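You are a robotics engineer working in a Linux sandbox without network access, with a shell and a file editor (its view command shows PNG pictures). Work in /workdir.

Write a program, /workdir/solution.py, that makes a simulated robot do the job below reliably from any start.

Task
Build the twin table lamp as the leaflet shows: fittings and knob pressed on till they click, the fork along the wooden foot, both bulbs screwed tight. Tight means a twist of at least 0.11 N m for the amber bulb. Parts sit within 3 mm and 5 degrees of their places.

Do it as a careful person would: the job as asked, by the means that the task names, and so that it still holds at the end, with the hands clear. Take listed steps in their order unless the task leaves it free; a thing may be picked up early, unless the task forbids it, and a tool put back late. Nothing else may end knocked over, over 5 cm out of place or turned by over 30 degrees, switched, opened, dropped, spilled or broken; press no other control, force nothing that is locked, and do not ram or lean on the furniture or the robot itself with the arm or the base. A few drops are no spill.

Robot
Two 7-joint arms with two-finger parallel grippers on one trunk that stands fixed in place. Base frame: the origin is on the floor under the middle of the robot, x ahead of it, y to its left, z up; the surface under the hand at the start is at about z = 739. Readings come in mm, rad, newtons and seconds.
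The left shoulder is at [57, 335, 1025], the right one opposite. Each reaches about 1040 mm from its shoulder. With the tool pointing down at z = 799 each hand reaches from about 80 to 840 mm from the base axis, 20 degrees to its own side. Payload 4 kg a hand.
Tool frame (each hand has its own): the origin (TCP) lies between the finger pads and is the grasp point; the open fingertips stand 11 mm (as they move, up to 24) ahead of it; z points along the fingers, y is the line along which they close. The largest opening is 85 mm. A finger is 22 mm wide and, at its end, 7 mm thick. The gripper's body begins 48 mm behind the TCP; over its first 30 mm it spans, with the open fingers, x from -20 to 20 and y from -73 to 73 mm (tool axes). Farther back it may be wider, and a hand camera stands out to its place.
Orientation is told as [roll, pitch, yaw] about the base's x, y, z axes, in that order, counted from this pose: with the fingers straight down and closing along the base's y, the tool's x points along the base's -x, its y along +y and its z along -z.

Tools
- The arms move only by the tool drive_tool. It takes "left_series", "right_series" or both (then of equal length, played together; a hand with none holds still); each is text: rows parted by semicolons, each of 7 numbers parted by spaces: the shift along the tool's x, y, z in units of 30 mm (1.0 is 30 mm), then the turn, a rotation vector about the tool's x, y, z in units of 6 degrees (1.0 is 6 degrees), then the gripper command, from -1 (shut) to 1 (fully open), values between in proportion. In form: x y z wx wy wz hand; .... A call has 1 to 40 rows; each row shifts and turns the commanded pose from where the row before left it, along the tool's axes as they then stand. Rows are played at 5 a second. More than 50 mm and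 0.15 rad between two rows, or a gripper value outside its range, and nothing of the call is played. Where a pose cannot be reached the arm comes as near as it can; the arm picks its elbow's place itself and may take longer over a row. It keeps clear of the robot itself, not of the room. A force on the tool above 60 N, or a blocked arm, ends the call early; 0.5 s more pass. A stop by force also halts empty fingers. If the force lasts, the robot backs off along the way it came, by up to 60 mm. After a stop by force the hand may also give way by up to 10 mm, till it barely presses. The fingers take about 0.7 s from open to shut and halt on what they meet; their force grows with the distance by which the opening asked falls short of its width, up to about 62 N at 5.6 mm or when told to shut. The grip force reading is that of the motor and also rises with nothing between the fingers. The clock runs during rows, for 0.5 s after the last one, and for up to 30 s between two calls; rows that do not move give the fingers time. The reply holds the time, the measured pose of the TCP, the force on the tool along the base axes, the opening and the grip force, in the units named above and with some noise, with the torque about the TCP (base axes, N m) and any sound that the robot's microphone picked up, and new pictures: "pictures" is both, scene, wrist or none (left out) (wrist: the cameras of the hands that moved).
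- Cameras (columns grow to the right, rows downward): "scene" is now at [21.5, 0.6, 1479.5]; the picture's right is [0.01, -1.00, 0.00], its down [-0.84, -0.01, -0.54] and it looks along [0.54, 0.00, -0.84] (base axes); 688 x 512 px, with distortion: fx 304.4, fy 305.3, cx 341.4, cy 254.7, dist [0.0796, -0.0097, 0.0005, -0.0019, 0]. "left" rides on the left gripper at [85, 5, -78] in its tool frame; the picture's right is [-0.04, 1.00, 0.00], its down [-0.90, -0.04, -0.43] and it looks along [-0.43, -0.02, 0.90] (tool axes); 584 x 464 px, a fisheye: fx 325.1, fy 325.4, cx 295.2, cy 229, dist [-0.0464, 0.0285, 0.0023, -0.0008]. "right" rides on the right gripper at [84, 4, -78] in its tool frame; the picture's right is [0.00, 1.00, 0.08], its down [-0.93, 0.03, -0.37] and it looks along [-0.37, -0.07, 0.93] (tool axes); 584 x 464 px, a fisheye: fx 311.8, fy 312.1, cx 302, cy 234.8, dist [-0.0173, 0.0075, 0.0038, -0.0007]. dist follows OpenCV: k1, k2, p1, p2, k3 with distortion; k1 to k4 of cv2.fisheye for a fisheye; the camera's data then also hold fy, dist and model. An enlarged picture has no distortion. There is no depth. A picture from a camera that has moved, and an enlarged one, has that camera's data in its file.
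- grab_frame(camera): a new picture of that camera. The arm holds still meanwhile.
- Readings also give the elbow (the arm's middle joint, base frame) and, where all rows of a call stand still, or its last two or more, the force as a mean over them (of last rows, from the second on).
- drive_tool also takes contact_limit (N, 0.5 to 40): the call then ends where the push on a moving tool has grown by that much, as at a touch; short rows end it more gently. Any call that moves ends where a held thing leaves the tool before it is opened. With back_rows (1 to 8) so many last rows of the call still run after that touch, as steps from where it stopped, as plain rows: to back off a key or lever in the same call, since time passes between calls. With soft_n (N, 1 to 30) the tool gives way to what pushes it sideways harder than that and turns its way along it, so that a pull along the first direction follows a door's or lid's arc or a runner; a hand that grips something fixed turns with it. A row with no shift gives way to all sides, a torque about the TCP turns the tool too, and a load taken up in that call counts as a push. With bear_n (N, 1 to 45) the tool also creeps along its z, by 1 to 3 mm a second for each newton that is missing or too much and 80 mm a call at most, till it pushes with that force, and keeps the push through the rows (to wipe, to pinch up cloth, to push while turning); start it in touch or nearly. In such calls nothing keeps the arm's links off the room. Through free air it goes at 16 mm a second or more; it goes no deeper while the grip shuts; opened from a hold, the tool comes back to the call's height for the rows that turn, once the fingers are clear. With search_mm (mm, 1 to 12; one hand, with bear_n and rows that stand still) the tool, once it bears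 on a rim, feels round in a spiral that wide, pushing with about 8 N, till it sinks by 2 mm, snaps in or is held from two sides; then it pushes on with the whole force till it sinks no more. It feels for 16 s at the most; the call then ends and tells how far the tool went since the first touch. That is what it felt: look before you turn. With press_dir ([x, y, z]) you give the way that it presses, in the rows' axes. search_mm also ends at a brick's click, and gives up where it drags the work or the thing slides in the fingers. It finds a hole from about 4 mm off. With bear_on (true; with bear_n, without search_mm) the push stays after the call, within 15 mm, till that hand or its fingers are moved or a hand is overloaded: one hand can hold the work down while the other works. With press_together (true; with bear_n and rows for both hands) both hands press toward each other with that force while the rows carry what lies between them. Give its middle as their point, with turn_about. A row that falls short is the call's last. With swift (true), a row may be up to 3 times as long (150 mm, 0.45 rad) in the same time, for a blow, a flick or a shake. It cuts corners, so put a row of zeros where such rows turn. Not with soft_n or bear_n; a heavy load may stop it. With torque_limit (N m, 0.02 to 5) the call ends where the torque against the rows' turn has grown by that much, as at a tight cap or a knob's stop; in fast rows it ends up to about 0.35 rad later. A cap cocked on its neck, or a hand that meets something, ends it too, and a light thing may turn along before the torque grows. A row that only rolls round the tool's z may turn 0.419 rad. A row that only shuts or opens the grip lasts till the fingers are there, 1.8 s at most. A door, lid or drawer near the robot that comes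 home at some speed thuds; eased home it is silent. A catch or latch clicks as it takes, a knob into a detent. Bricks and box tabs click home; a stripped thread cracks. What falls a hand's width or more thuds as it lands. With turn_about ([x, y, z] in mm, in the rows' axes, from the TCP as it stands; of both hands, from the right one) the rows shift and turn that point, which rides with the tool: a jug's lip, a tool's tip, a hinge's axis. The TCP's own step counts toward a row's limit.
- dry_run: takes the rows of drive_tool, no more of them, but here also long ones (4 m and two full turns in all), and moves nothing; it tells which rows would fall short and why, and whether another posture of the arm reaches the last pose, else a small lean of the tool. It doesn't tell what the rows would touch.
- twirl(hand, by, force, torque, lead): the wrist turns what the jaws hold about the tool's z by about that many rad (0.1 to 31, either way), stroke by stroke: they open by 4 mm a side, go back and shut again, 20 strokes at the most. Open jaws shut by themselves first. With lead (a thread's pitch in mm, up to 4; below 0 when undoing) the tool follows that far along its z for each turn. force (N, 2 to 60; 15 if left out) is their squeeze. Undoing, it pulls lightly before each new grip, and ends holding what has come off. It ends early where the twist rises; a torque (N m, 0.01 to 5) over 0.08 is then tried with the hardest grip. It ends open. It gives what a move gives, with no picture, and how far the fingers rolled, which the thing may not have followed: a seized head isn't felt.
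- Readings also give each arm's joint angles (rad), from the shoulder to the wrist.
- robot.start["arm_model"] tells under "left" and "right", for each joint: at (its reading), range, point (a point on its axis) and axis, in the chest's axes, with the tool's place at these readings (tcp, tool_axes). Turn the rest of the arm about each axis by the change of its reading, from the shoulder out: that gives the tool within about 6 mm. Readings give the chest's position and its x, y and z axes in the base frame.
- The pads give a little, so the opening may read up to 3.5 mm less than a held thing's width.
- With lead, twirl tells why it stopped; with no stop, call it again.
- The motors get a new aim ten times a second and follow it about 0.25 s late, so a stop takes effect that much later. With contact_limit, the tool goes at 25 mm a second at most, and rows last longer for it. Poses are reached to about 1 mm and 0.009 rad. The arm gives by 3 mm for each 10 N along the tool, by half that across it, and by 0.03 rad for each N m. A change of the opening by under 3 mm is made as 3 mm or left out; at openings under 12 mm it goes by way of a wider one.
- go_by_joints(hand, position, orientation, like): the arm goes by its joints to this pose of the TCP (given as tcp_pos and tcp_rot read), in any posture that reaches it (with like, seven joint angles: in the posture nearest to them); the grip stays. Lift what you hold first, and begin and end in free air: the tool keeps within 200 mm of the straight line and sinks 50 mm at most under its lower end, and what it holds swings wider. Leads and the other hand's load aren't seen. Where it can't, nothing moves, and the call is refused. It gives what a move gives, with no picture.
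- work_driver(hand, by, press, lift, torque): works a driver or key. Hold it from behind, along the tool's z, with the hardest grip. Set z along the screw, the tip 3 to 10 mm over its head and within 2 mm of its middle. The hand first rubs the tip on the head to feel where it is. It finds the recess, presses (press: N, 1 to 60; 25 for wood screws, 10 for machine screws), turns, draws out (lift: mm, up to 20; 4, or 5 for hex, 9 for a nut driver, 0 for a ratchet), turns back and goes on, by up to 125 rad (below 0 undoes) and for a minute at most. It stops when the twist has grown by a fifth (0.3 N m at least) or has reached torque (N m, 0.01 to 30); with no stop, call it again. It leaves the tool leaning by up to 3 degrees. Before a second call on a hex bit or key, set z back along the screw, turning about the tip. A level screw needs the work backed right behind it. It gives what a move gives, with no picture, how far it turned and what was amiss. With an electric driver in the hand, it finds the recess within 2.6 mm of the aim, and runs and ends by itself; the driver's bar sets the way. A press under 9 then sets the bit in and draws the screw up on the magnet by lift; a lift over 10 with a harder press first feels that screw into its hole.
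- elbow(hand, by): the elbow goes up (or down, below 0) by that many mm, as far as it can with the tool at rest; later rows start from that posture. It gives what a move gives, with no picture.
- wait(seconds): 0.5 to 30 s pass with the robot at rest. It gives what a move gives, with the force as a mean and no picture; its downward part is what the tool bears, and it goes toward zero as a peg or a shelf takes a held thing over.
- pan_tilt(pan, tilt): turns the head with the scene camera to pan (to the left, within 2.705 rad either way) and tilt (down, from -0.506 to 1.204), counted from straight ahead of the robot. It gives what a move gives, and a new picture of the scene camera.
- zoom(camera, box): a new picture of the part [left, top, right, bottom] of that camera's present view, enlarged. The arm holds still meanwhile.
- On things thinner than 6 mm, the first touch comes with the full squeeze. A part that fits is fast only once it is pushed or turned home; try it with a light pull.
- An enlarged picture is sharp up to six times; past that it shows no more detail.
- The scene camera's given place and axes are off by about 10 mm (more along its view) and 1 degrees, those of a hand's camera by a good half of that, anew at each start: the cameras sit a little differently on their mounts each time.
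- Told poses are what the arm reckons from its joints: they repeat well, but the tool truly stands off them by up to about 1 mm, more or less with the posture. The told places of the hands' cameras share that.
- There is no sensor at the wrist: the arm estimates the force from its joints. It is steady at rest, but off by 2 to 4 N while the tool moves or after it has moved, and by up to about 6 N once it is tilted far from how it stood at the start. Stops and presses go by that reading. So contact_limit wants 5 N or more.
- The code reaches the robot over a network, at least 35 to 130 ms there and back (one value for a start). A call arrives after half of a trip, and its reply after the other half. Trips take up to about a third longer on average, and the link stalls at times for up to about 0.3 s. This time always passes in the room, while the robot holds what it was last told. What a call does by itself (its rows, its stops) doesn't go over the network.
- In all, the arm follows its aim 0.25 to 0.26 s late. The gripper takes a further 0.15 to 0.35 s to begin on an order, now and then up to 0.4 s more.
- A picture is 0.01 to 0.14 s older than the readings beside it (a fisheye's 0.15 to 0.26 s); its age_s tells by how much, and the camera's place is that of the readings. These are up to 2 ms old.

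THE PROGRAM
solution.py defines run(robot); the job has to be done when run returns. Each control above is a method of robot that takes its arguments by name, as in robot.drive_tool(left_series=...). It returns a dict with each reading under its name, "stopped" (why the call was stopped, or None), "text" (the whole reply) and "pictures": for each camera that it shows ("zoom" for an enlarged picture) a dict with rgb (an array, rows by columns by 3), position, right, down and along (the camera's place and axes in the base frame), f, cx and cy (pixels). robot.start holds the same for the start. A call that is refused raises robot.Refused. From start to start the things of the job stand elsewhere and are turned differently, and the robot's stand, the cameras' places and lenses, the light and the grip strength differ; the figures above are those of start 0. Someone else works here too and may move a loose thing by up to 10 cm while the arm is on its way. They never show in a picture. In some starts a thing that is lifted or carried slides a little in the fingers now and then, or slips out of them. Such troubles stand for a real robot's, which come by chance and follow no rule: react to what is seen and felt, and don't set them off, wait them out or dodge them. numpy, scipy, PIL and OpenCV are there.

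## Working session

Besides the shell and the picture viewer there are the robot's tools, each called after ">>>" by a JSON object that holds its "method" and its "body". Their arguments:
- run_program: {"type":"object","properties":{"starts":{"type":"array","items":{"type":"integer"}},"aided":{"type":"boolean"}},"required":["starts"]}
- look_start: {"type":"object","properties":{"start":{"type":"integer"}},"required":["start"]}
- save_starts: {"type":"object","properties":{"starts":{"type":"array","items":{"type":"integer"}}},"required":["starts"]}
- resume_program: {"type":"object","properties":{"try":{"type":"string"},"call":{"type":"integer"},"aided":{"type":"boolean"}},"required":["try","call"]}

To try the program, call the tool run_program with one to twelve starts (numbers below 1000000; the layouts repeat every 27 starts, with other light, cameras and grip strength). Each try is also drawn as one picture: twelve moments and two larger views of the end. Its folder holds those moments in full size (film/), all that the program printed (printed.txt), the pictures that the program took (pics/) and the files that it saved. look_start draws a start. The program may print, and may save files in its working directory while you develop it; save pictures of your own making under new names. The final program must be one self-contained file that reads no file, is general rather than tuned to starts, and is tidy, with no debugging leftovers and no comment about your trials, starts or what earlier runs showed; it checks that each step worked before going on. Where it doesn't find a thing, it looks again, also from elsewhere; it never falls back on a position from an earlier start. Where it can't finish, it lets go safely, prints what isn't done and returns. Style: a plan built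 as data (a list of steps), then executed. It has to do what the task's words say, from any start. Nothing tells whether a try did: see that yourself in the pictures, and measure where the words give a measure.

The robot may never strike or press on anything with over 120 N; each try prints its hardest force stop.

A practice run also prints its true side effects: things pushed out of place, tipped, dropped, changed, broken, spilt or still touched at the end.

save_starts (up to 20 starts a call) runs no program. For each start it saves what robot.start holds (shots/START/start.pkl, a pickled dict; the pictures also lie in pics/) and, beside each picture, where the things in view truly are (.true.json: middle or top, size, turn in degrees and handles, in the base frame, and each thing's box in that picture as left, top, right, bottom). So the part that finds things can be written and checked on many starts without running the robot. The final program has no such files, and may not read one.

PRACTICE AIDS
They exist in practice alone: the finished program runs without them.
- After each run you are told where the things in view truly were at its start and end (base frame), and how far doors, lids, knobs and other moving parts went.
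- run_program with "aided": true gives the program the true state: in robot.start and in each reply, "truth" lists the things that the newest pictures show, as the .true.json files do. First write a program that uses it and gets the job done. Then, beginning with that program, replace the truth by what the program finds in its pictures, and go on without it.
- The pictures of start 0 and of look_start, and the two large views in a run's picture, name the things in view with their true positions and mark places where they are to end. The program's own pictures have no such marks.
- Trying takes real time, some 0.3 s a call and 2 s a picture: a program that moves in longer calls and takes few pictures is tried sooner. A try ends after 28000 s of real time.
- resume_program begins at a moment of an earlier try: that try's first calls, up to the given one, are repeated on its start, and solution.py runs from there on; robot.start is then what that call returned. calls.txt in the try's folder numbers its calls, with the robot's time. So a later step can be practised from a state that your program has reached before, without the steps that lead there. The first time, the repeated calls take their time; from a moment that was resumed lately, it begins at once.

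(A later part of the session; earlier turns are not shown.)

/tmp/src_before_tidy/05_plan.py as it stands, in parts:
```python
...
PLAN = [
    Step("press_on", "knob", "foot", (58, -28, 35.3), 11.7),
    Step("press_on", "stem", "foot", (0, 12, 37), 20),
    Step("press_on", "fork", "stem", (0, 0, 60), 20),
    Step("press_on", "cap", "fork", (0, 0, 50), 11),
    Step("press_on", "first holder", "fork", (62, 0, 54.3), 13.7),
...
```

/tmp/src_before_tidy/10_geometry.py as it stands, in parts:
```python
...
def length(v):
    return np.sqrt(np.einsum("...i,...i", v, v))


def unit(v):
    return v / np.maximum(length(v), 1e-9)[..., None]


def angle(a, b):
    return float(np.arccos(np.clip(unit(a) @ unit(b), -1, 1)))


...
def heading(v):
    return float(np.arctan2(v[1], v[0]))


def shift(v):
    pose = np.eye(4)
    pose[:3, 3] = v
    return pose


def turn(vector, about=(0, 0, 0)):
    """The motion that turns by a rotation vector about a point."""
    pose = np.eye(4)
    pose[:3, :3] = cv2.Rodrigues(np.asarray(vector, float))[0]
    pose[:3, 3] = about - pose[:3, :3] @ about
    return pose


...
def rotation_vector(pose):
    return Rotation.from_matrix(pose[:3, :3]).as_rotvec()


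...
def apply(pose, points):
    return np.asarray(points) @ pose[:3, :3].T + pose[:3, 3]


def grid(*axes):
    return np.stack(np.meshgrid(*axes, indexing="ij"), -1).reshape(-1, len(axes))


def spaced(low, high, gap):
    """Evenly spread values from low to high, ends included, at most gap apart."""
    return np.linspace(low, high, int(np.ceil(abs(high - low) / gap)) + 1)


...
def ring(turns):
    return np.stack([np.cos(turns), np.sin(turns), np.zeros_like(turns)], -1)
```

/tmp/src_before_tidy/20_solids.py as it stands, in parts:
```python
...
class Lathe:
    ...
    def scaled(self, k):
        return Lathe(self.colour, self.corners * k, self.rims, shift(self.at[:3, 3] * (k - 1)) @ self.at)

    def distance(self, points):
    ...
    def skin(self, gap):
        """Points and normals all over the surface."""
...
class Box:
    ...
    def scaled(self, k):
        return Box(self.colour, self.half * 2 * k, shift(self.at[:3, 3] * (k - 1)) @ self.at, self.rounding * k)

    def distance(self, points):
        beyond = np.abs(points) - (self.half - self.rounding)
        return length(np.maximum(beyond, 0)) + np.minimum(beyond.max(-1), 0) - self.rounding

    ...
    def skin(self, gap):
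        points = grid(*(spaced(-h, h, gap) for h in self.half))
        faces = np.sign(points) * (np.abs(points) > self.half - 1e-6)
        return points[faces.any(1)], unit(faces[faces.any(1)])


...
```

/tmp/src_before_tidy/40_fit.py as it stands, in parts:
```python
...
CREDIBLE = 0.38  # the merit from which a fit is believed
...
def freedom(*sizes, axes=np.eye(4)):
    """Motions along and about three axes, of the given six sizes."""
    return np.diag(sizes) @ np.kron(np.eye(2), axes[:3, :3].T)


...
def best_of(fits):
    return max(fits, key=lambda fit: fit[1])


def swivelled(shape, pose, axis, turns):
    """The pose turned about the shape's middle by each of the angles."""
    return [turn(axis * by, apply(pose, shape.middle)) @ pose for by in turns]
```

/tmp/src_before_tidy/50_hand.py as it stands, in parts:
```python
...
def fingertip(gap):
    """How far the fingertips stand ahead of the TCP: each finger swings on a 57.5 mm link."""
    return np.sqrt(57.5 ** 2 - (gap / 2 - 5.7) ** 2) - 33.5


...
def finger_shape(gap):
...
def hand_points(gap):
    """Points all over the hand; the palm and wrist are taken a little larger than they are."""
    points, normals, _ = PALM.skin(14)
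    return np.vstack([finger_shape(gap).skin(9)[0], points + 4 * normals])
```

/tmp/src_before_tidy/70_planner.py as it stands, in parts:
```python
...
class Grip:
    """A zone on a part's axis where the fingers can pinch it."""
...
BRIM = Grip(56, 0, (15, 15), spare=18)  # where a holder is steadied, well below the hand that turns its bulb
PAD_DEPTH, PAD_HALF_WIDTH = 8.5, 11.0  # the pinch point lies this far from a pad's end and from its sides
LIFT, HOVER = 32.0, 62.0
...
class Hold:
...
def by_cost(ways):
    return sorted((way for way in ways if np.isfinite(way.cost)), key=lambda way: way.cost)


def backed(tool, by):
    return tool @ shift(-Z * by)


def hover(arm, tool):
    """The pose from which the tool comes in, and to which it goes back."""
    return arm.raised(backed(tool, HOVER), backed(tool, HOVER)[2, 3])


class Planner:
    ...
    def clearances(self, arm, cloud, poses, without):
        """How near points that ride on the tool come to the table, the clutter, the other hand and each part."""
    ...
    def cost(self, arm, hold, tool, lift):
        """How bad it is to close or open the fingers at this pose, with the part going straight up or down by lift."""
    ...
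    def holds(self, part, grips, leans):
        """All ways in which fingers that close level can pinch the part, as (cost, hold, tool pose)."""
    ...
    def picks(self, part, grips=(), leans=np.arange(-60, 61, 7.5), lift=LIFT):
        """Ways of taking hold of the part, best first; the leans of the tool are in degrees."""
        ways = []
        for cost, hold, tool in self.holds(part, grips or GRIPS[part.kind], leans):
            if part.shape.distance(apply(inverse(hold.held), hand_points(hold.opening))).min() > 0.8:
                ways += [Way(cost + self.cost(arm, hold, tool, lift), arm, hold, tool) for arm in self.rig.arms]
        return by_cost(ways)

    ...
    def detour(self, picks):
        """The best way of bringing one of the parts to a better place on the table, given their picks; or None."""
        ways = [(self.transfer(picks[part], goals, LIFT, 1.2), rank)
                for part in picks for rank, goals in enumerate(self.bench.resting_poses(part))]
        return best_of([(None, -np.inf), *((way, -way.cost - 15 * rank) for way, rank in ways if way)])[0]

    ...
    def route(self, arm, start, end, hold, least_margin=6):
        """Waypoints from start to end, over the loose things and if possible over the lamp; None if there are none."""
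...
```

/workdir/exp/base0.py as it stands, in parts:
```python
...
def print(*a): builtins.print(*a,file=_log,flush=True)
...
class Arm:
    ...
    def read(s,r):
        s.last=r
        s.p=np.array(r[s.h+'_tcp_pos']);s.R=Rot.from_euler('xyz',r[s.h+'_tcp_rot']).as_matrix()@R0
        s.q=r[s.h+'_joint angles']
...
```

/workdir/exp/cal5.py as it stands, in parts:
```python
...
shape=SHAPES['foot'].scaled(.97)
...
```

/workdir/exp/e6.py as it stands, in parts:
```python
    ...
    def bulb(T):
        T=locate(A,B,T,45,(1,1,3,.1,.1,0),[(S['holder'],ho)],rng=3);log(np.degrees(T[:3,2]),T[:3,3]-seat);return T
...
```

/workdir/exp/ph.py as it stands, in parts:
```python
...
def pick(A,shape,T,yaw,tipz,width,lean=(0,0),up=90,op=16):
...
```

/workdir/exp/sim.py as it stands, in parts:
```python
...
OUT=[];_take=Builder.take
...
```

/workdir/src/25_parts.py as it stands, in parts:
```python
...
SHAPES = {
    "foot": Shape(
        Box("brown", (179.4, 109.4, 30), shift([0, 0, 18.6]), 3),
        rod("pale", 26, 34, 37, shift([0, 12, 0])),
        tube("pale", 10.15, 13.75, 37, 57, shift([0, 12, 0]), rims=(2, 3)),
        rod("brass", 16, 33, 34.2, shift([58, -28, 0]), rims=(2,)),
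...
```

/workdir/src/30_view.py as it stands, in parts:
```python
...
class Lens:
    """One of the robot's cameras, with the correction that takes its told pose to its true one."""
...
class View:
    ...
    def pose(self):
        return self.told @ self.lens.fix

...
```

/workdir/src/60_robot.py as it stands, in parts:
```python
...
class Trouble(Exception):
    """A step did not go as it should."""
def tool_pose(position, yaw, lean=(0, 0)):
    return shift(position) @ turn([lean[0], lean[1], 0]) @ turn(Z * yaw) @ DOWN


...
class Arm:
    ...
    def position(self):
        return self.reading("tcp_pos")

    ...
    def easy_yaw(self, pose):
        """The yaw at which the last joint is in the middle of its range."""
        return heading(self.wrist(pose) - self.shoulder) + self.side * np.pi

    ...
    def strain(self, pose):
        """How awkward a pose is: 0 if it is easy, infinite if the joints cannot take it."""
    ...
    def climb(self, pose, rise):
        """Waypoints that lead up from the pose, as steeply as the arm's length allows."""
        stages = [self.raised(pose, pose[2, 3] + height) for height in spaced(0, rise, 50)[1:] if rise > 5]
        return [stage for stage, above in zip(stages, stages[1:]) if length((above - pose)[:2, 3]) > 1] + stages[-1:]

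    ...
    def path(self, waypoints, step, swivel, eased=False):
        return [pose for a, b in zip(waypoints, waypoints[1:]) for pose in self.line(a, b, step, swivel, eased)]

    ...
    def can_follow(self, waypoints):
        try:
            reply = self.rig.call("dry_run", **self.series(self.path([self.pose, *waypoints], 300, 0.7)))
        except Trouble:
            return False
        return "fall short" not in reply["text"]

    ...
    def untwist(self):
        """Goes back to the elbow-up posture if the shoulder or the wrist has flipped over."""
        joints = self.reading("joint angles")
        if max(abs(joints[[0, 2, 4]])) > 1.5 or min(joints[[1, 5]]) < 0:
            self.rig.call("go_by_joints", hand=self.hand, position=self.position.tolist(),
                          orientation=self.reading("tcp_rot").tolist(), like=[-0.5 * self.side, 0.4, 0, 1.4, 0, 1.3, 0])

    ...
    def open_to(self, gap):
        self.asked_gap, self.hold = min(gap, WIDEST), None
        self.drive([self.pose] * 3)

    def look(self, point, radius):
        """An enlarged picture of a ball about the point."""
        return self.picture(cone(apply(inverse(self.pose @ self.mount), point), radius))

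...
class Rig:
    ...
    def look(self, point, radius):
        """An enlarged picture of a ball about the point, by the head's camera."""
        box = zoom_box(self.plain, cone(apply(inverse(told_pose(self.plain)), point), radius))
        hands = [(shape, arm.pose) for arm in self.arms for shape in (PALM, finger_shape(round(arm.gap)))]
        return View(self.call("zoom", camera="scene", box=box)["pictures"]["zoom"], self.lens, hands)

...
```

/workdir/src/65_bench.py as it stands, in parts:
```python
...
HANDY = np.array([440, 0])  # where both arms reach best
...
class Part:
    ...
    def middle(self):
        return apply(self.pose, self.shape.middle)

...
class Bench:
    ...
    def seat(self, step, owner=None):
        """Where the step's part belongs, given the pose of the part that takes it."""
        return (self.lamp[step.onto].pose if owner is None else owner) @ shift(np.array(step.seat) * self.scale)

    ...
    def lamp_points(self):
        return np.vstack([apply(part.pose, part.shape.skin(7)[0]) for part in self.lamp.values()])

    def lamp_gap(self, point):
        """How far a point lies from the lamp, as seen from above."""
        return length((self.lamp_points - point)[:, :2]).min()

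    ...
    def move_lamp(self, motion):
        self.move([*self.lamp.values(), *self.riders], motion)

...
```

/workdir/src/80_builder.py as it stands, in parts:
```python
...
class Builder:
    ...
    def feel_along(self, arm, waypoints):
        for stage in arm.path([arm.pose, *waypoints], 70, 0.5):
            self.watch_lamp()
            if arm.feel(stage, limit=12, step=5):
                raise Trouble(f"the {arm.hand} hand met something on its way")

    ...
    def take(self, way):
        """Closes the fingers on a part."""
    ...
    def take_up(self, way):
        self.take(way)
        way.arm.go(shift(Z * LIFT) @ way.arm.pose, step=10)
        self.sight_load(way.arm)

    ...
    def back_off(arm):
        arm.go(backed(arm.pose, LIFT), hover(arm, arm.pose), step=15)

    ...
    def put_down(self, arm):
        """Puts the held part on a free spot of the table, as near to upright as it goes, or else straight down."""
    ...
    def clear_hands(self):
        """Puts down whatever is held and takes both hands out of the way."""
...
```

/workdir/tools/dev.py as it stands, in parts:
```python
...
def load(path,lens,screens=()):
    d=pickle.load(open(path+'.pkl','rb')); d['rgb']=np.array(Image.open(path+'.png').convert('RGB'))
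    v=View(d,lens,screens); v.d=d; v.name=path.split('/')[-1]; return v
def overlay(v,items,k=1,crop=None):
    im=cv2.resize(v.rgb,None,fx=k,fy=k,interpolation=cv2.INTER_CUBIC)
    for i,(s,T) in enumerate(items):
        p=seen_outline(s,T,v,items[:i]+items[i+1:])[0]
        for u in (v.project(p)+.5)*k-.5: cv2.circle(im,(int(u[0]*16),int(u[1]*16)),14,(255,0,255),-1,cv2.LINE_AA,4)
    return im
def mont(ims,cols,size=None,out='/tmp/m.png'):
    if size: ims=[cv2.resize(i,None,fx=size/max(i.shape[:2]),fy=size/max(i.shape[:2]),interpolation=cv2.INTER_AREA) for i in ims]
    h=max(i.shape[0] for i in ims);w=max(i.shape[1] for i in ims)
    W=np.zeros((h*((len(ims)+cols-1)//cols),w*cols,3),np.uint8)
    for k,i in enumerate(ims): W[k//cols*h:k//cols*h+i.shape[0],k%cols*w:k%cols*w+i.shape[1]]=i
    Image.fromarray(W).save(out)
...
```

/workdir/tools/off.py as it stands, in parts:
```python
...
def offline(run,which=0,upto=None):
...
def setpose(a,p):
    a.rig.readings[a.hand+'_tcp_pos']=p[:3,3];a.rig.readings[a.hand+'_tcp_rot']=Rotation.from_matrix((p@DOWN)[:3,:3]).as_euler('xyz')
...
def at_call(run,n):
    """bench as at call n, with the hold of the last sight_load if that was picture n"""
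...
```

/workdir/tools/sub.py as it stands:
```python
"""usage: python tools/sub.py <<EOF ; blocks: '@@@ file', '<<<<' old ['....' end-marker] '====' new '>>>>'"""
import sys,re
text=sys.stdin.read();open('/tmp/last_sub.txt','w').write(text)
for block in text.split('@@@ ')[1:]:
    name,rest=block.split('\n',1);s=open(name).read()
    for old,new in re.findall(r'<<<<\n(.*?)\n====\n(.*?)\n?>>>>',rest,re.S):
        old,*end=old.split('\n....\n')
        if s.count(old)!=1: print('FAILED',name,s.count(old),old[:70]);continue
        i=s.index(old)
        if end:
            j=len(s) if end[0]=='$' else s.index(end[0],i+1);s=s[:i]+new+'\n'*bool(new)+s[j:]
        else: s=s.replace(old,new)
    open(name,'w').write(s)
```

```bash
cd /workdir && cat exp/res.py exp/e16.py; cat > /tmp/w.py <<'EOF'
exec(open('/workdir/tools/dev.py').read());exec(open('/workdir/tools/off.py').read())
ims=[]
for run,n in (('runs/040_start15',387),('runs/040_start17',189)):
    b,a=at_call(run,n);B=b.bench
    im=cv2.applyColorMap(np.uint8(np.clip(B.heights*4,0,255)),cv2.COLORMAP_VIRIDIS)[...,::-1];im=cv2.resize(im,None,fx=5,fy=5,interpolation=0).copy()
    for p in [*B.lamp.values(),*B.loose]:
        for q in (apply(p.pose,p.shape.skin(5)[0])-B.corner).astype(int): cv2.circle(im,(q[1],q[0]),1,(255,0,0),-1)
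    ims.append(im[:700,350:1150][::-1,::-1])
mont(ims,2)
EOF
python /tmp/w.py
```

```text
import glob
def restore(robot,run,call):
    s=pickle.load(open('/workdir/shots/0/start.pkl','rb'))
    robot.start.update({k:s[k] for k in ('arm_model','chest position','chest axes') if k not in robot.start})
    robot.start['pictures']={h:robot.grab_frame(camera=h)['pictures'][h] for h in ('left','right')}
    b=Builder(robot);run='/workdir/runs/'+run
    old=lambda pre:[pickle.load(open(f,'rb')) for n,f in sorted((int(f.split('/'+pre)[-1][:-4]),f) for f in glob.glob(f'{run}/{pre}*.pkl')) if n<=call]
    V=old('v');bb=old('bench')[-1];d=[v for v in V if v['camera']=='scene'][-1]
    for a in b.rig.arms:
        v=[v for v in V if v['camera']==a.hand][-1];a.lens.fix,a.lens.table_tint=v['fix'],np.r_[v['tint'],4.8][:3];a.asked_gap=a.gap
    b.rig.lens.fix,b.rig.lens.table_tint=d['head'][0],np.r_[d['head'][1],4.8][:3]
    B=Bench(d['lamp']['foot'][1],bb['scale']);B.table=bb['table']
    B.lamp={k:Part(kind,B.shapes[kind],p) for k,(kind,p) in d['lamp'].items()}
    B.loose=[Part(kind,B.shapes[kind],p) for kind,p in bb['loose'] if any(st.kind==kind and st.name not in B.lamp for st in PLAN)]
    B.corner=np.array([200,-700,B.table+2.5]);free=(np.arange(64)+0.5)>bb['heights'][...,None]
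    B.clutter=(ndimage.distance_transform_edt(free).astype(np.float32)-0.5)*5
    b.bench,b.planner=B,Planner(b.rig,B);return b

def run(robot):
    b=restore(robot,'036_start112',391);B=b.bench
    def tr(s):
        r=robot.grab_frame(camera='scene')
        print(s,[(t['name'],t['centre'],t['tilt']) for t in r['truth'] if 'stem' in t['name']],b.rig.clicked)
    b.clear_hands();tr('start')
    print(b.carry_out(PLAN[1]),b.doubts);b.clear_hands();tr('end')
```

View /tmp/m.png

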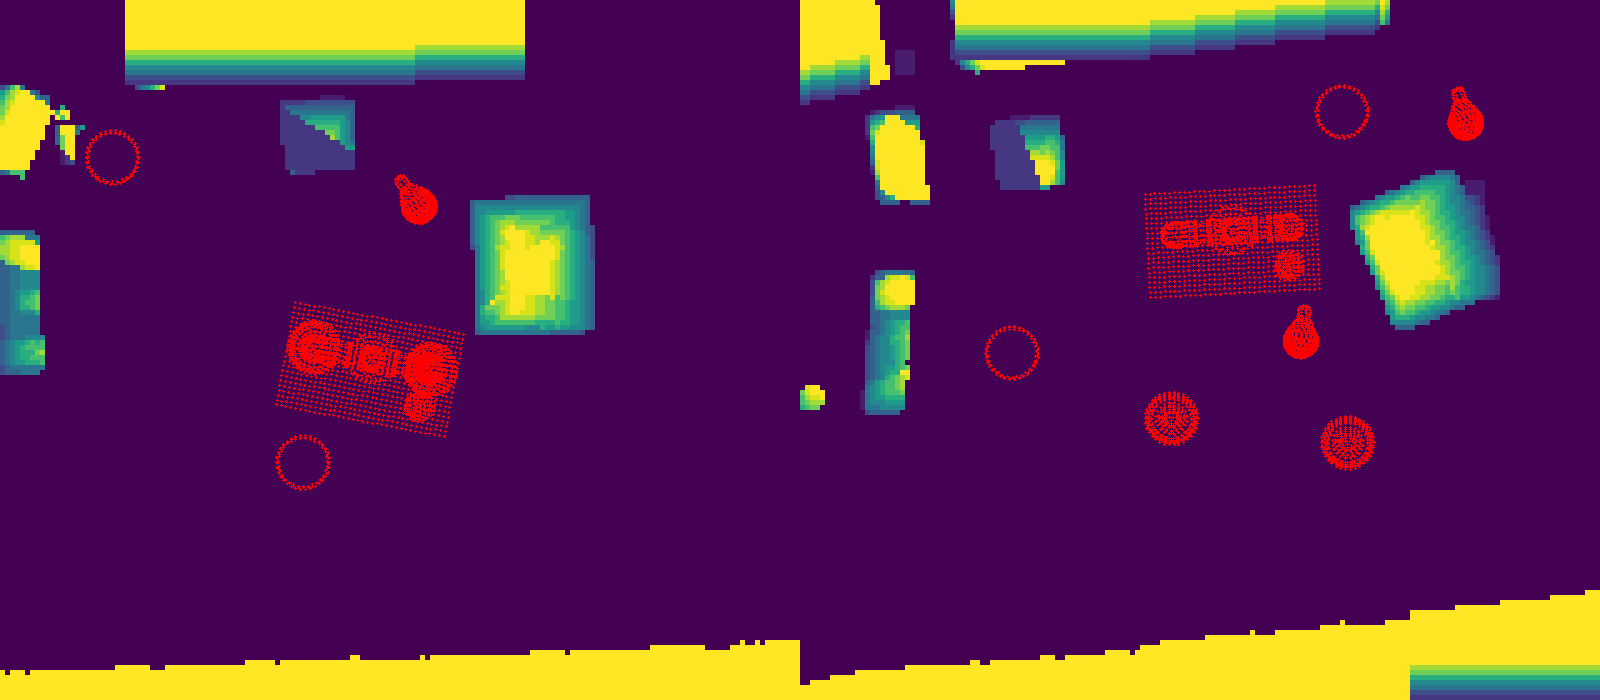

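```bash
cd /workdir && nproc; free -g | head -2; cp -r src /tmp/src_before_ctx && python tools/sub.py <<'EOF'
@@@ exp/sim.py
<<<<
    rig,B,P=offline(f'runs/013_start{k}')
====
    rig,B,P=offline(RUNS.get(k,f'runs/013_start{k}'))
>>>>
<<<<
for arg in sys.argv[1:]:
====
RUNS={k:f'runs/040_start{k}' for k in (12,15,17)}
for arg in sys.argv[1:]:
>>>>
<<<<
rng.uniform(0,50 if p.kind=='foot' else 100)*ring(np.array(rng.uniform(0,7))))@turn(Z*rng.uniform(0,7),p.middle)
====
rng.uniform(0,100)*ring(np.array(rng.uniform(0,7))))@turn(Z*(rng.uniform(-.4,.4) if p.kind=='foot' else rng.uniform(0,7)),p.middle)
>>>>
EOF
time (for s in 0 1 2 3 4 5 6 7 8 9; do for k in 17 15; do echo $k:$s; done; done | OMP_NUM_THREADS=1 timeout 560 xargs -P 6 -n 1 python exp/sim.py 2>&1 | cut -c1-330)
```

```text
2
               total        used        free      shared  buff/cache   available
Mem:               3           0           3           0           0           3
15:2 [572, 89, -119] |kn 1 |st 0 |fo 7 |ca 1 |ho 1 |ho 2 |bu 5 st5 |bu SHIFTfoot3 SHIFTfoot3 TROUBLE the right arm has no clear way [array([445., -14.])] |sh 0 |sh 0 |fo 224s
17:1 [659, 18, -69] |kn 2 |st 1 |fo 7 |ca 1 |ho 2 |ho 1 |bu SHIFTfoot3 SHIFTfoot3 4 st5 |bu 17 st6 |sh 1 |sh 2 |fo 275s
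15:1 [596, 128, -115] |kn 1 |st 0 |fo 7 |ca 1 |ho 1 |ho 3 |bu 4 st5 |bu SHIFTfoot3 SHIFTfoot3 SHIFTfoot3 SHIFTfoot3 TROUBLE the two hands cannot get at the second bulb [array([446.,   6.])] |sh 0 |sh 1 |fo 277s
15:0 [575, 91, -100] |kn 1 |st 0 |fo 7 |ca 1 |ho 1 |ho 2 |bu 4 st5 |bu SHIFTfoot3 SHIFTfoot3 SHIFTfoot3 SHIFTfoot3 TROUBLE the two hands cannot get at the second bulb [array([702.,  37.])] |sh 0 |sh 1 |fo 286s
17:0 [658, 18, -87] |kn 1 |st 1 |fo 7 |ca 2 |ho 1 |ho 1 |bu SHIFTfoot4 SHIFTfoot3 4 st5 |bu 9 st7 |sh 1 |sh 2 |fo 286s
17:2 [659, 18, -77] |kn 3 |st 1 |fo 7 |ca 2 |ho 2 |ho 1 |bu SHIFTfoot4 3 4 st6 |bu SHIFTfoot4 4 st6 |sh 2 |sh 1 |fo 299s
15:5 [580, 89, -80] |kn 1 |st 0 |fo 7 |ca 1 |ho 1 |ho 2 |bu 4 st5 |bu 7 st7 |sh 1 |sh 0 |fo 175s
17:3 [653, 27, -69] |kn 2 |st 1 |fo 7 |ca 1 |ho 2 |ho 1 |bu SHIFTfoot3 SHIFTfoot3 6 st6 |bu 6 st6 |sh 2 |sh 3 |fo 274s
15:4 [589, 145, -100] |kn 1 |st 0 |fo 7 |ca 1 |ho 1 |ho 3 |bu 4 st5 |bu SHIFTfoot3 SHIFTfoot3 SHIFTfoot3 SHIFTfoot3 TROUBLE the two hands cannot get at the second bulb [array([457.,   9.])] |sh 0 |sh 1 |fo 271s
real	9m20.031s
user	11m34.383s
sys	0m1.376s
```

```bash
cd /workdir && cat > exp/feas.py <<'EOF'
exec(open('/workdir/tools/dev.py').read());exec(open('/workdir/tools/off.py').read())
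b,a=at_call('runs/040_start15',361);B,P=b.bench,b.planner
for x in b.rig.arms: setpose(x,x.parking);x.hold=None
B.loose=[];B.clutter[:]=100;step=PLAN[7];B.lamp['second bulb']=bulb=Part('bulb',B.shapes['bulb'],shift(Z*7)@B.seat(step))
G=[BRIM,Grip(56,0,(15,15),spare=float(sys.argv[1]),cost=5)]
P.rig=type('R',(),{'arms':[]})
def clear(hold,tool):
    poses=[tool,backed(tool,LIFT),shift(Z*LIFT)@tool,backed(tool,HOVER)]
    return P.clearances(a,hand_points(hold.opening),poses,hold.part).min(),hold.part.shape.distance(apply(inverse(hold.held), hand_points(hold.opening))).min()
f0=B.lamp['foot'].pose.copy();H=[(h.spare,inverse(f0)@t,clear(h,t)) for c,h,t in P.holds(B.lamp[step.onto],G,(-70,70)) if t[2,0]<0]
print(sorted((s,round(np.degrees(heading(t[:3,2]))),round(c[0],1).item(),round(c[1],1).item()) for s,t,c in H if c[0]>-4))
H=[(s,t) for s,t,c in H if c[0]>0 and c[1]>.8];seat=apply(inverse(f0),bulb.pose[:3,3])
ok=lambda arm,t:all(np.isfinite(arm.strain(p)) for p in (t,backed(t,LIFT),hover(arm,t)))
for x in range(720,330,-40):
    row=''
    for yaw in range(0,360,45):
        for y in range(160,-161,-40):
            f=shift([x,y,740])@turn(Z*np.radians(yaw));s=apply(f,seat)+Z*28
            T=[ok(arm,backed(tool_pose(s,arm.easy_yaw(tool_pose(s,0))),fingertip(40))) for arm in b.rig.arms]
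            S=[max([sp for sp,t in H if ok(arm,f@t)],default=0) if T[1-i] else 0 for i,arm in enumerate(b.rig.arms)]
            row+='#' if max(S)==18 else '+' if max(S) else '.'
        row+='  '
    print(x,row)
EOF
OMP_NUM_THREADS=1 python exp/feas.py 9
```

```text
[(9.0, -135, -3.3, 4.4), (9.0, -120, -0.9, 4.4), (9.0, -105, -0.1, 4.4), (9.0, -90, 0.3, 4.4), (9.0, -75, 6.5, 4.4), (9.0, -60, 13.4, 4.4), (9.0, -45, 17.2, 4.4), (9.0, -30, 16.1, 4.4), (9.0, -15, 15.3, 4.4), (9.0, 0, 15.1, 4.4), (9.0, 15, 15.2, 4.4), (9.0, 30, 16.0, 4.4), (9.0, 45, 16.7, 4.4), (9.0, 60, 12.8, 4.4), (9.0, 75, 5.9, 4.4), (9.0, 90, 0.2, 4.4), (9.0, 105, -0.2, 4.4), (9.0, 120, -2.2, 4.4), (9.0, 135, -3.4, 4.4), (18, -135, -3.5, 9.1), (18, -120, -1.3, 9.1), (18, -105, -3.2, 9.1), (18, -90, -1.7, 9.1), (18, -75, 5.5, 9.1), (18, -60, 14.2, 9.1), (18, -45, 19.1, 9.1), (18, -30, 17.9, 9.1), (18, -15, 16.8, 9.1), (18, 0, 16.4, 9.1), (18, 15, 16.7, 9.1), (18, 30, 17.9, 9.1), (18, 45, 19.2, 9.1), (18, 60, 13.4, 9.1), (18, 75, 4.8, 9.1), (18, 90, -1.7, 9.1), (18, 105, -3.1, 9.1), (18, 120, -2.0, 9.1), (18, 135, -3.6, 9.1)]
720 ####..###  ##...####  .......++  .........  .........  .........  .........  ###.....#  
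680 #########  #########  #....#+++  .........  .........  .........  +++......  #####.###  
640 #########  #########  ######+++  #........  ........+  ........#  +++##..##  #########  
600 #########  #######..  ######+++  ###......  ###..####  ......###  +++######  ...######  
560 #########  ########.  ######...  #####....  #########  ....#####  ...######  ..#######  
520 #########  ########.  #######..  ######...  #########  ...######  ...######  .########  
480 ###++++##  #########  ########.  #######..  #########  ..#######  ..#######  #########  
440 ##++++++#  #########  #########  ########+  #########  +########  .########  #########  
400 ##+....+#  #########  #########  #########  #########  #########  #########  #########  
360 +........  #########  #########  #########  #########  #########  #########  #########  
```

```bash
cd /workdir && python tools/sub.py <<'EOF'
@@@ src/65_bench.py
<<<<
    def better_stand(self, crowded):
....
    def free_spots(self, part):
====
    @property
    def homeward(self):
        """The slide that would take the lamp to where both arms reach best."""
        return np.array([*HANDY - self.lamp["foot"].middle[:2], 0])

    def better_stand(self, crowded):
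        """The first straight slide on the lamp's way toward the robot and away from the crowded parts, or None."""
        steps, points = spaced(-200, 200, 10), self.lamp_points[::3]
        slides, moving = grid(steps, steps, [0]), [*self.lamp.values(), *self.riders]
        room = np.array([self.room(points + slide, *moving).min() for slide in slides])
        free = room > min(room[length(slides).argmin()] - 1, 7)
        gaps = [min([110, *(length((points + slide - part.middle)[:, :2]).min() for part in crowded)])
                for slide in slides]
        worth = np.where(free, gaps - length(slides - self.homeward) / 3, -np.inf)
        for _ in steps:
            worth[free] = np.maximum(worth, ndimage.maximum_filter(worth.reshape(len(steps), -1), 3).ravel() - 1)[free]
        straight = [(slide, value) for slide, value in zip(slides, worth) if length(slide) < 65
                    and all(free[length(slides - share * slide).argmin()] for share in spaced(0, 1, 0.15))]
        best = best_of(straight)[0]
        return best if best.any() else None

>>>>
@@@ src/70_planner.py
<<<<
    def first_feasible(self, ways):
....
    def placings(self, way, goals, lift, most_lean):
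====
    def first_feasible(self, ways):
        """The first of the ways that the robot can follow, with no lift between pick and place; or None."""
        for way in ways[:30]:
            there = self.route(way.arm, way.arm.pose, hover(way.arm, way.pick), None)
            onward = [] if way.place is None else [way.place, hover(way.arm, way.place)]
            if there and way.arm.can_follow([*there, way.pick, *onward]):
                return way
        return None

    def slides(self, by):
        """Ways of taking the lamp by its middle and sliding it, best first: the lower the grip, the better."""
        ways = [way for part in self.bench.lamp.values() if part.kind in ("foot", "stem", "fork", "cap")
                for way in self.picks(part, leans=np.arange(-70, 71, 10), lift=0)]
        self.bench.move_lamp(shift(by))
        for way in ways:
            way.place = shift(by) @ way.pick
            way.cost += self.cost(way.arm, way.hold, way.place, 0) + (way.pick[2, 3] - self.bench.table) / 6
        self.bench.move_lamp(shift(-by))
        return by_cost(ways)

>>>>
@@@ src/80_builder.py
<<<<
    def park(self, arm):
....
    def move(self, arm, pose):
====
    def park(self, arm):
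        """Takes an arm out of the way; as long as it seems hemmed in, it feels its way up and out."""
        if length(arm.position - arm.parking[:3, 3]) > 15:
            way_out = [arm.pose, *arm.climb(arm.pose, arm.parking[2, 3] + 30 - arm.position[2]), arm.parking]
            for stage in arm.path(way_out, 70, 0.5):
                if not self.planner or self.planner.route(arm, arm.pose, arm.parking, arm.hold, 1.5):
                    break
                self.feel_along(arm, [stage])
            self.move(arm, arm.parking)
            arm.untwist()

>>>>
<<<<
    def shift_lamp(self, crowded=()):
....
        self.take(way)
====
    def make_room(self):
        """Moves a loose part that bars the lamp's way toward the robot; tells whether it could."""
        ahead = 40 * unit(self.bench.homeward)
        parts = [part for part in self.bench.loose if self.bench.lamp_gap(part.middle - ahead) < part.shape.radius]
        way = self.planner.detour({part: self.planner.picks(part) for part in parts})
        if way:
            self.take_up(way)
            self.put_down(way.arm)
        return bool(way)

    def shift_lamp(self, crowded=()):
        """Slides the lamp to where the hands have more room and reach; tells whether it could."""
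        self.clear_hands()
        by = self.bench.better_stand(crowded)
        way = by is not None and self.planner.first_feasible(self.planner.slides(by))
        if not way:
            return False
>>>>
<<<<
            if crowded and self.shift_lamp(parts):
====
            if (crowded or not direct and length(self.bench.homeward) > 170) and self.shift_lamp(parts):
>>>>
<<<<
        for _ in range(4):
            self.clear_hands()
====
        for _ in range(8):
            self.clear_hands()
>>>>
<<<<
            if not self.shift_lamp():
====
            if not self.shift_lamp() and not self.make_room():
>>>>
<<<<
                self.back_off(arm)
            self.park(arm)
====
                with contextlib.suppress(Trouble):
                    self.back_off(arm)
            self.park(arm)
>>>>
@@@ exp/sim.py
<<<<
        try: getattr(b,st.action)(st)
====
        if os.environ.get('ONLY') and st.kind not in os.environ['ONLY']:
            if st.kind=='shade': break
            p=[p for p in B.loose if p.kind==st.kind][0];B.loose.remove(p);p.pose=B.seat(st);B.lamp[st.name]=p;OUT.pop();continue
        try: getattr(b,st.action)(st)
>>>>
<<<<
    print(arg,*OUT,
====
    print(arg,*OUT,B.lamp['foot'].middle[:2].round(),
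>>>>
EOF
time (printf "15:0 15:1 15:2 15:4 15:6 15:7 15:8\n17:0 17:1 17:2 17:3 17:4 17:5 17:6\n" | ONLY=bulb OMP_NUM_THREADS=1 timeout 560 xargs -P 2 -L 1 python exp/sim.py 2>&1 | cut -c1-330)
```

```text
17:0 [658, 18, -87] |bu SHIFTfoot15 SHIFTfoot15 4 st5 |bu 13 4 st7 |sh [588.  68.] 30s
15:0 [575, 91, -100] |bu 4 st5 |bu SHIFTfoot15 SHIFTfoot16 4 st4 |sh [515.  41.] 34s
17:1 [659, 18, -69] |bu SHIFTfoot15 SHIFTfoot16 4 st5 |bu SHIFTfoot17 17 st4 |sh [519.  88.] 40s
17:2 [659, 18, -77] |bu SHIFTfoot16 SHIFTfoot16 14 st5 |bu 3 4 st7 |sh [599. 118.] 32s
15:1 [596, 128, -115] |bu 4 st5 |bu SHIFTfoot15 SHIFTfoot14 0 SHIFTfoot15 SHIFTfoot14 5 st4 |sh [406. 118.] 69s
17:3 [653, 27, -69] |bu SHIFTfoot15 1 SHIFTfoot16 4 st5 |bu 6 st6 |sh [593.  87.] 48s
15:2 [572, 89, -119] |bu 5 st5 |bu SHIFTfoot14 SHIFTfoot15 SHIFTfoot15 5 SHIFTfoot15 st4 |sh [482.  89.] 58s
15:4 [589, 145, -100] |bu 4 st5 |bu SHIFTfoot15 SHIFTfoot15 18 SHIFTfoot15 4 st4 |sh [509.  75.] 48s
17:4 [746, 64, -95] |bu SHIFTfoot14 SHIFTfoot14 2 4 st5 |bu SHIFTfoot14 SHIFTfoot14 SHIFTfoot16 7 st4 |sh [466.  54.] 66s
15:6 [545, 101, -87] |bu 5 st5 |bu SHIFTfoot15 6 st4 |sh [495.  61.] 21s
15:7 [589, 114, -83] |bu 4 st5 |bu 13 st7 |sh [589. 114.] 10s
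17:5 [669, 27, -79] |bu SHIFTfoot15 SHIFTfoot16 4 st5 |bu 5 st8 |sh [599.  67.] 30s
15:8 [570, 94, -80] |bu 4 st5 |bu SHIFTfoot16 5 st4 |sh [540.  64.] 21s
17:6 [734, 25, -108] |bu SHIFTfoot14 4 st5 |bu SHIFTfoot15 SHIFTfoot15 6 st4 |sh [554. -15.] 43s
real	4m49.268s
user	9m4.306s
sys	0m1.440s
```

```bash
cd /workdir && python tools/sub.py <<'EOF'
@@@ src/70_planner.py
<<<<
        return pose @ inverse(self.held)

====
        return pose @ inverse(self.held)

    def locate(self, tool, view):
        """The part's pose between the fingers, and the merit; it counts as having slid only if that fits far better."""
        kind, shape, thought, closing = self.part.kind, self.part.shape, tool @ self.held, tool[:3, 1]
        pinch, sideways = apply(tool, Z * (fingertip(self.width) - PAD_DEPTH)), np.cross(closing, thought[:3, 2])
        plane = [unit(np.cross(apply(thought, shape.middle) - view.eye, closing)), 0.4 * closing]
        swivel = 0.2 * (kind == "fork")
        moves = freedom(1.5, 1, 1.5, 0.01, 0.04, swivel / 6, axes=tool)
        guesses = swivelled(shape, thought, thought[:3, 2], spaced(-swivel, swivel, 0.05))
        pose, merit = locate(shape, guesses, [view], moves, span=4, plane=plane)
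        for tilt, gain in [(0, 0)] if kind == "cap" else [(0.16, 0), (0.72, 0.08)]:  # a cap's outline shows no tilt
            if merit < 0.6:
                roll = min(tilt, 0.24) * (kind == "bulb")
                guesses = [shift(-Z * sunk) @ turn(closing * by + sideways * aside, pinch) @ thought
                           for sunk, by, aside in grid([0, 6], spaced(-tilt, tilt, 0.08), spaced(-roll, roll, 0.16))]
                slid = locate(shape, guesses, [view], 2 * moves, span=8, plane=plane)
                pose, merit = slid if slid[1] > merit + gain else (pose, merit)
        return pose, merit

>>>>
@@@ src/80_builder.py
<<<<
        hold, tool = arm.hold, arm.pose
....
        if merit < CREDIBLE:
            raise Trouble(f"the {hold.part.kind} does not show
====
        hold, tool = arm.hold, arm.pose
        shape, thought = hold.part.shape, tool @ hold.held
        pose, merit = hold.locate(tool, arm.look(apply(thought, shape.middle), shape.radius + 10))
>>>>
<<<<
        hold.held = inverse(arm.pose) @ pose
        arm.open_to(0)
====
        centred = hold.held[1, 3]
        hold.held = inverse(arm.pose) @ pose
        hold.held[1, 3] = centred
        arm.open_to(0)
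>>>>
EOF
cat > exp/load.py <<'EOF'
exec(open('/workdir/tools/dev.py').read())
out=[]
for run in sys.argv[2:]:
    if not os.path.exists(run+'/fits.pkl'): continue
    s,F=pickle.load(open(run+'/fits.pkl','rb'));F=[f for f in F if f[0]=='sight_load']
    for n in sorted({f[2][0] for f in F}):
        fs=[f for f in F if f[2][0]==n];kind,g=fs[0][1],fs[0][3];old=max(fs,key=lambda f:f[5])
        L=Lens();v=load(f'{run}/v{n:03d}',L);L.fix,L.table_tint=v.d['fix'],np.r_[v.d['tint'],4.8][:3];tool=v.d['tool'];v.screens=[(finger_shape(round(v.d['gap'])),tool)]
        h=Hold(Part(kind,SHAPES[kind].scaled(s),g),inverse(tool)@g,v.d['gap']+1);t=time.time();p,m=h.locate(tool,v)
        out.append((run,n,kind,g,old[4],old[5],p,m,time.time()-t,tool,s))
pickle.dump(out,open(f'/tmp/load{sys.argv[1]}.pkl','wb'))
EOF
export OMP_NUM_THREADS=1; (timeout 570 python exp/load.py 0 runs/034_* runs/040_* runs/028_start84 runs/036_start117 &  timeout 570 python exp/load.py 1 runs/035_* runs/036_start112 runs/036_start118 runs/028_start56 runs/028_start89; wait)
cat > exp/load2.py <<'EOF'
exec(open('/workdir/tools/dev.py').read())
O=sum((pickle.load(open(f'/tmp/load{k}.pkl','rb')) for k in (0,1)),[]);print(len(O),max(o[8] for o in O))
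for run,n,kind,g,p0,m0,p,m,t,tool,s in O:
    d=length((p-p0)[:3,3]);a=np.degrees(angle(p[:3,2],p0[:3,2]))
    if d>1.2 or a>2: print(run[5:],n,kind,f'{m0:.2f}>{m:.2f}','old',np.degrees(rotation_vector(p0@inverse(g))@tool[:3,:3]).round(),'new',np.degrees(rotation_vector(p@inverse(g))@tool[:3,:3]).round(),((p-p0)[:3,3]@tool[:3,:3]).round(1))
EOF
python exp/load2.py | sed 's/  */ /g'
```

```text
716 1.0019495487213135
034_start140 250 cap 0.60>0.64 old [-0. -0. -0.] new [-0. 0. -0.] [-0.7 -0. 1.3]
034_start162 103 stem 0.57>0.52 old [-0. 0. 0.] new [-0. -1. -0.] [ 1.4 -0.1 -3.6]
034_start162 109 stem 0.62>0.69 old [-0. 0. 0.] new [-0. 5. -0.] [5.5 0.2 0. ]
034_start162 168 cap 0.54>0.56 old [ 0. 13. 0.] new [0. 1. 0.] [-0.4 0.1 -1.1]
034_start162 289 bulb 0.57>0.70 old [0. 0. 0.] new [-0. 5. -0.] [ 1.5 0. -2.3]
034_start194 115 stem 0.57>0.59 old [0. 0. 0.] new [0. 4. 0.] [ 4.6 -0.4 1. ]
034_start83 348 bulb 0.59>0.70 old [ 0. 0. -0.] new [0. 5. 0.] [ 1.5 0.2 -4.1]
040_start12 318 holder 0.54>0.80 old [ 0. -14. -0.] new [-0. 31. -0.] [24. 0.2 -6.2]
040_start12 499 bulb 0.59>0.68 old [-0. 1. -0.] new [-0. 5. -0.] [ 1.2 -0.1 -2.9]
040_start17 111 stem 0.59>0.58 old [ 1. -0. 0.] new [ 0. 0. -0.] [-0.7 0.1 1.5]
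040_start17 192 cap 0.55>0.53 old [ 0. 14. 0.] new [ 0. -0. -0.] [-2.2 -0.3 0.7]
040_start17 271 cap 0.63>0.58 old [ 0. 13. -0.] new [-0. -0. -0.] [-0.3 -0.3 -1.7]
028_start84 99 stem 0.56>0.61 old [-0. -0. 0.] new [ 0. 1. -0.] [-2.1 0.6 3.4]
028_start84 155 cap 0.61>0.59 old [ 0. 18. 0.] new [0. 0. 0.] [-1.5 -0.4 -0.7]
028_start84 377 bulb 0.63>0.66 old [0. 5. 0.] new [-0. 3. -0.] [-1.5 0.2 1.7]
036_start117 165 knob 0.57>0.56 old [-0. 23. -0.] new [-0. 8. -0.] [-2.2 0.7 -2.3]
035_start116 371 bulb 0.51>0.77 old [ 0. 14. 0.] new [ 2. 4. -4.] [ 0.2 -0.6 -0.2]
035_start116 468 bulb 0.58>0.81 old [0. 1. 0.] new [-0. 4. -0.] [-0.6 -0. 2.4]
035_start192 361 bulb 0.66>0.68 old [ 0. 10. 0.] new [-1. 1. 9.] [ 0.1 -6.1 -5.7]
035_start218 429 bulb 0.59>0.67 old [ 0. -0. 0.] new [0. 5. 0.] [ 1.4 0. -3.7]
035_start218 452 bulb 0.59>0.68 old [0. 0. 0.] new [-0. 4. -0.] [-0.5 0.5 -0.8]
035_start83 376 bulb 0.61>0.72 old [0. 0. 0.] new [0. 5. 0.] [ 0.8 -0. -2.2]
036_start112 623 cap 0.52>0.50 old [-0. -6. 0.] new [ 0. -0. -0.] [-0.4 -0. 0.2]
036_start112 1422 bulb 0.59>0.80 old [0. 1. 0.] new [0. 3. 0.] [-0.5 -0.2 1.6]
036_start112 1543 bulb 0.56>0.79 old [ 0. 0. -0.] new [0. 5. 0.] [0.6 0. 0. ]
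036_start112 1546 bulb 0.56>0.78 old [ 0. 1. -0.] new [0. 4. 0.] [ 0.7 0. -0.4]
036_start118 703 bulb 0.51>0.69 old [ -0. -23. 0.] new [ -4. -37. 3.] [-10.7 3.5 2.3]
028_start56 72 knob 0.59>0.81 old [ 0. 1. -0.] new [ -0. -10. 0.] [-4. -0.3 3.2]
028_start56 305 bulb 0.47>0.69 old [0. 5. 0.] new [-2. 8. 3.] [ 2.7 1.3 -1.8]
028_start89 392 bulb 0.46>0.68 old [-0. 5. 0.] new [-3. 4. 3.] [-0.7 2.7 1.4]
028_start89 395 bulb 0.43>0.67 old [-0. -0. -0.] new [-6. -3. 6.] [-2.1 5.5 3. ]
028_start89 468 bulb 0.52>0.66 old [0. 5. 0.] new [ 0. 1. -0.] [-1.4 0.1 2. ]
```

```bash
cd /workdir && cat > exp/load3.py <<'EOF'
exec(open('/workdir/tools/dev.py').read())
O=sum((pickle.load(open(f'/tmp/load{k}.pkl','rb')) for k in (0,1)),[]);ims=[]
for run,n,kind,g,p0,m0,p,m,t,tool,s in O:
    if f"{run[5:8]}/{run.split('start')[1]}#{n}" in sys.argv[1:]:
        L=Lens();v=load(f'{run}/v{n:03d}',L);L.fix=v.d['fix'];v.screens=[(finger_shape(round(v.d['gap'])),v.d['tool'])]
        v.rgb=(255*(v.rgb/255.)**.8).astype(np.uint8)
        for q,mm in((p0,m0),(p,m)):
            im=overlay(v,[(SHAPES[kind].scaled(s),q)]);cv2.putText(im,f'{n} {mm:.2f}',(5,30),0,1,(255,255,0),2);ims.append(im)
mont(ims,4,450)
EOF
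python exp/load3.py 034/162#103 034/162#109 034/194#115 028/84#99
```

```text
(no output)
```

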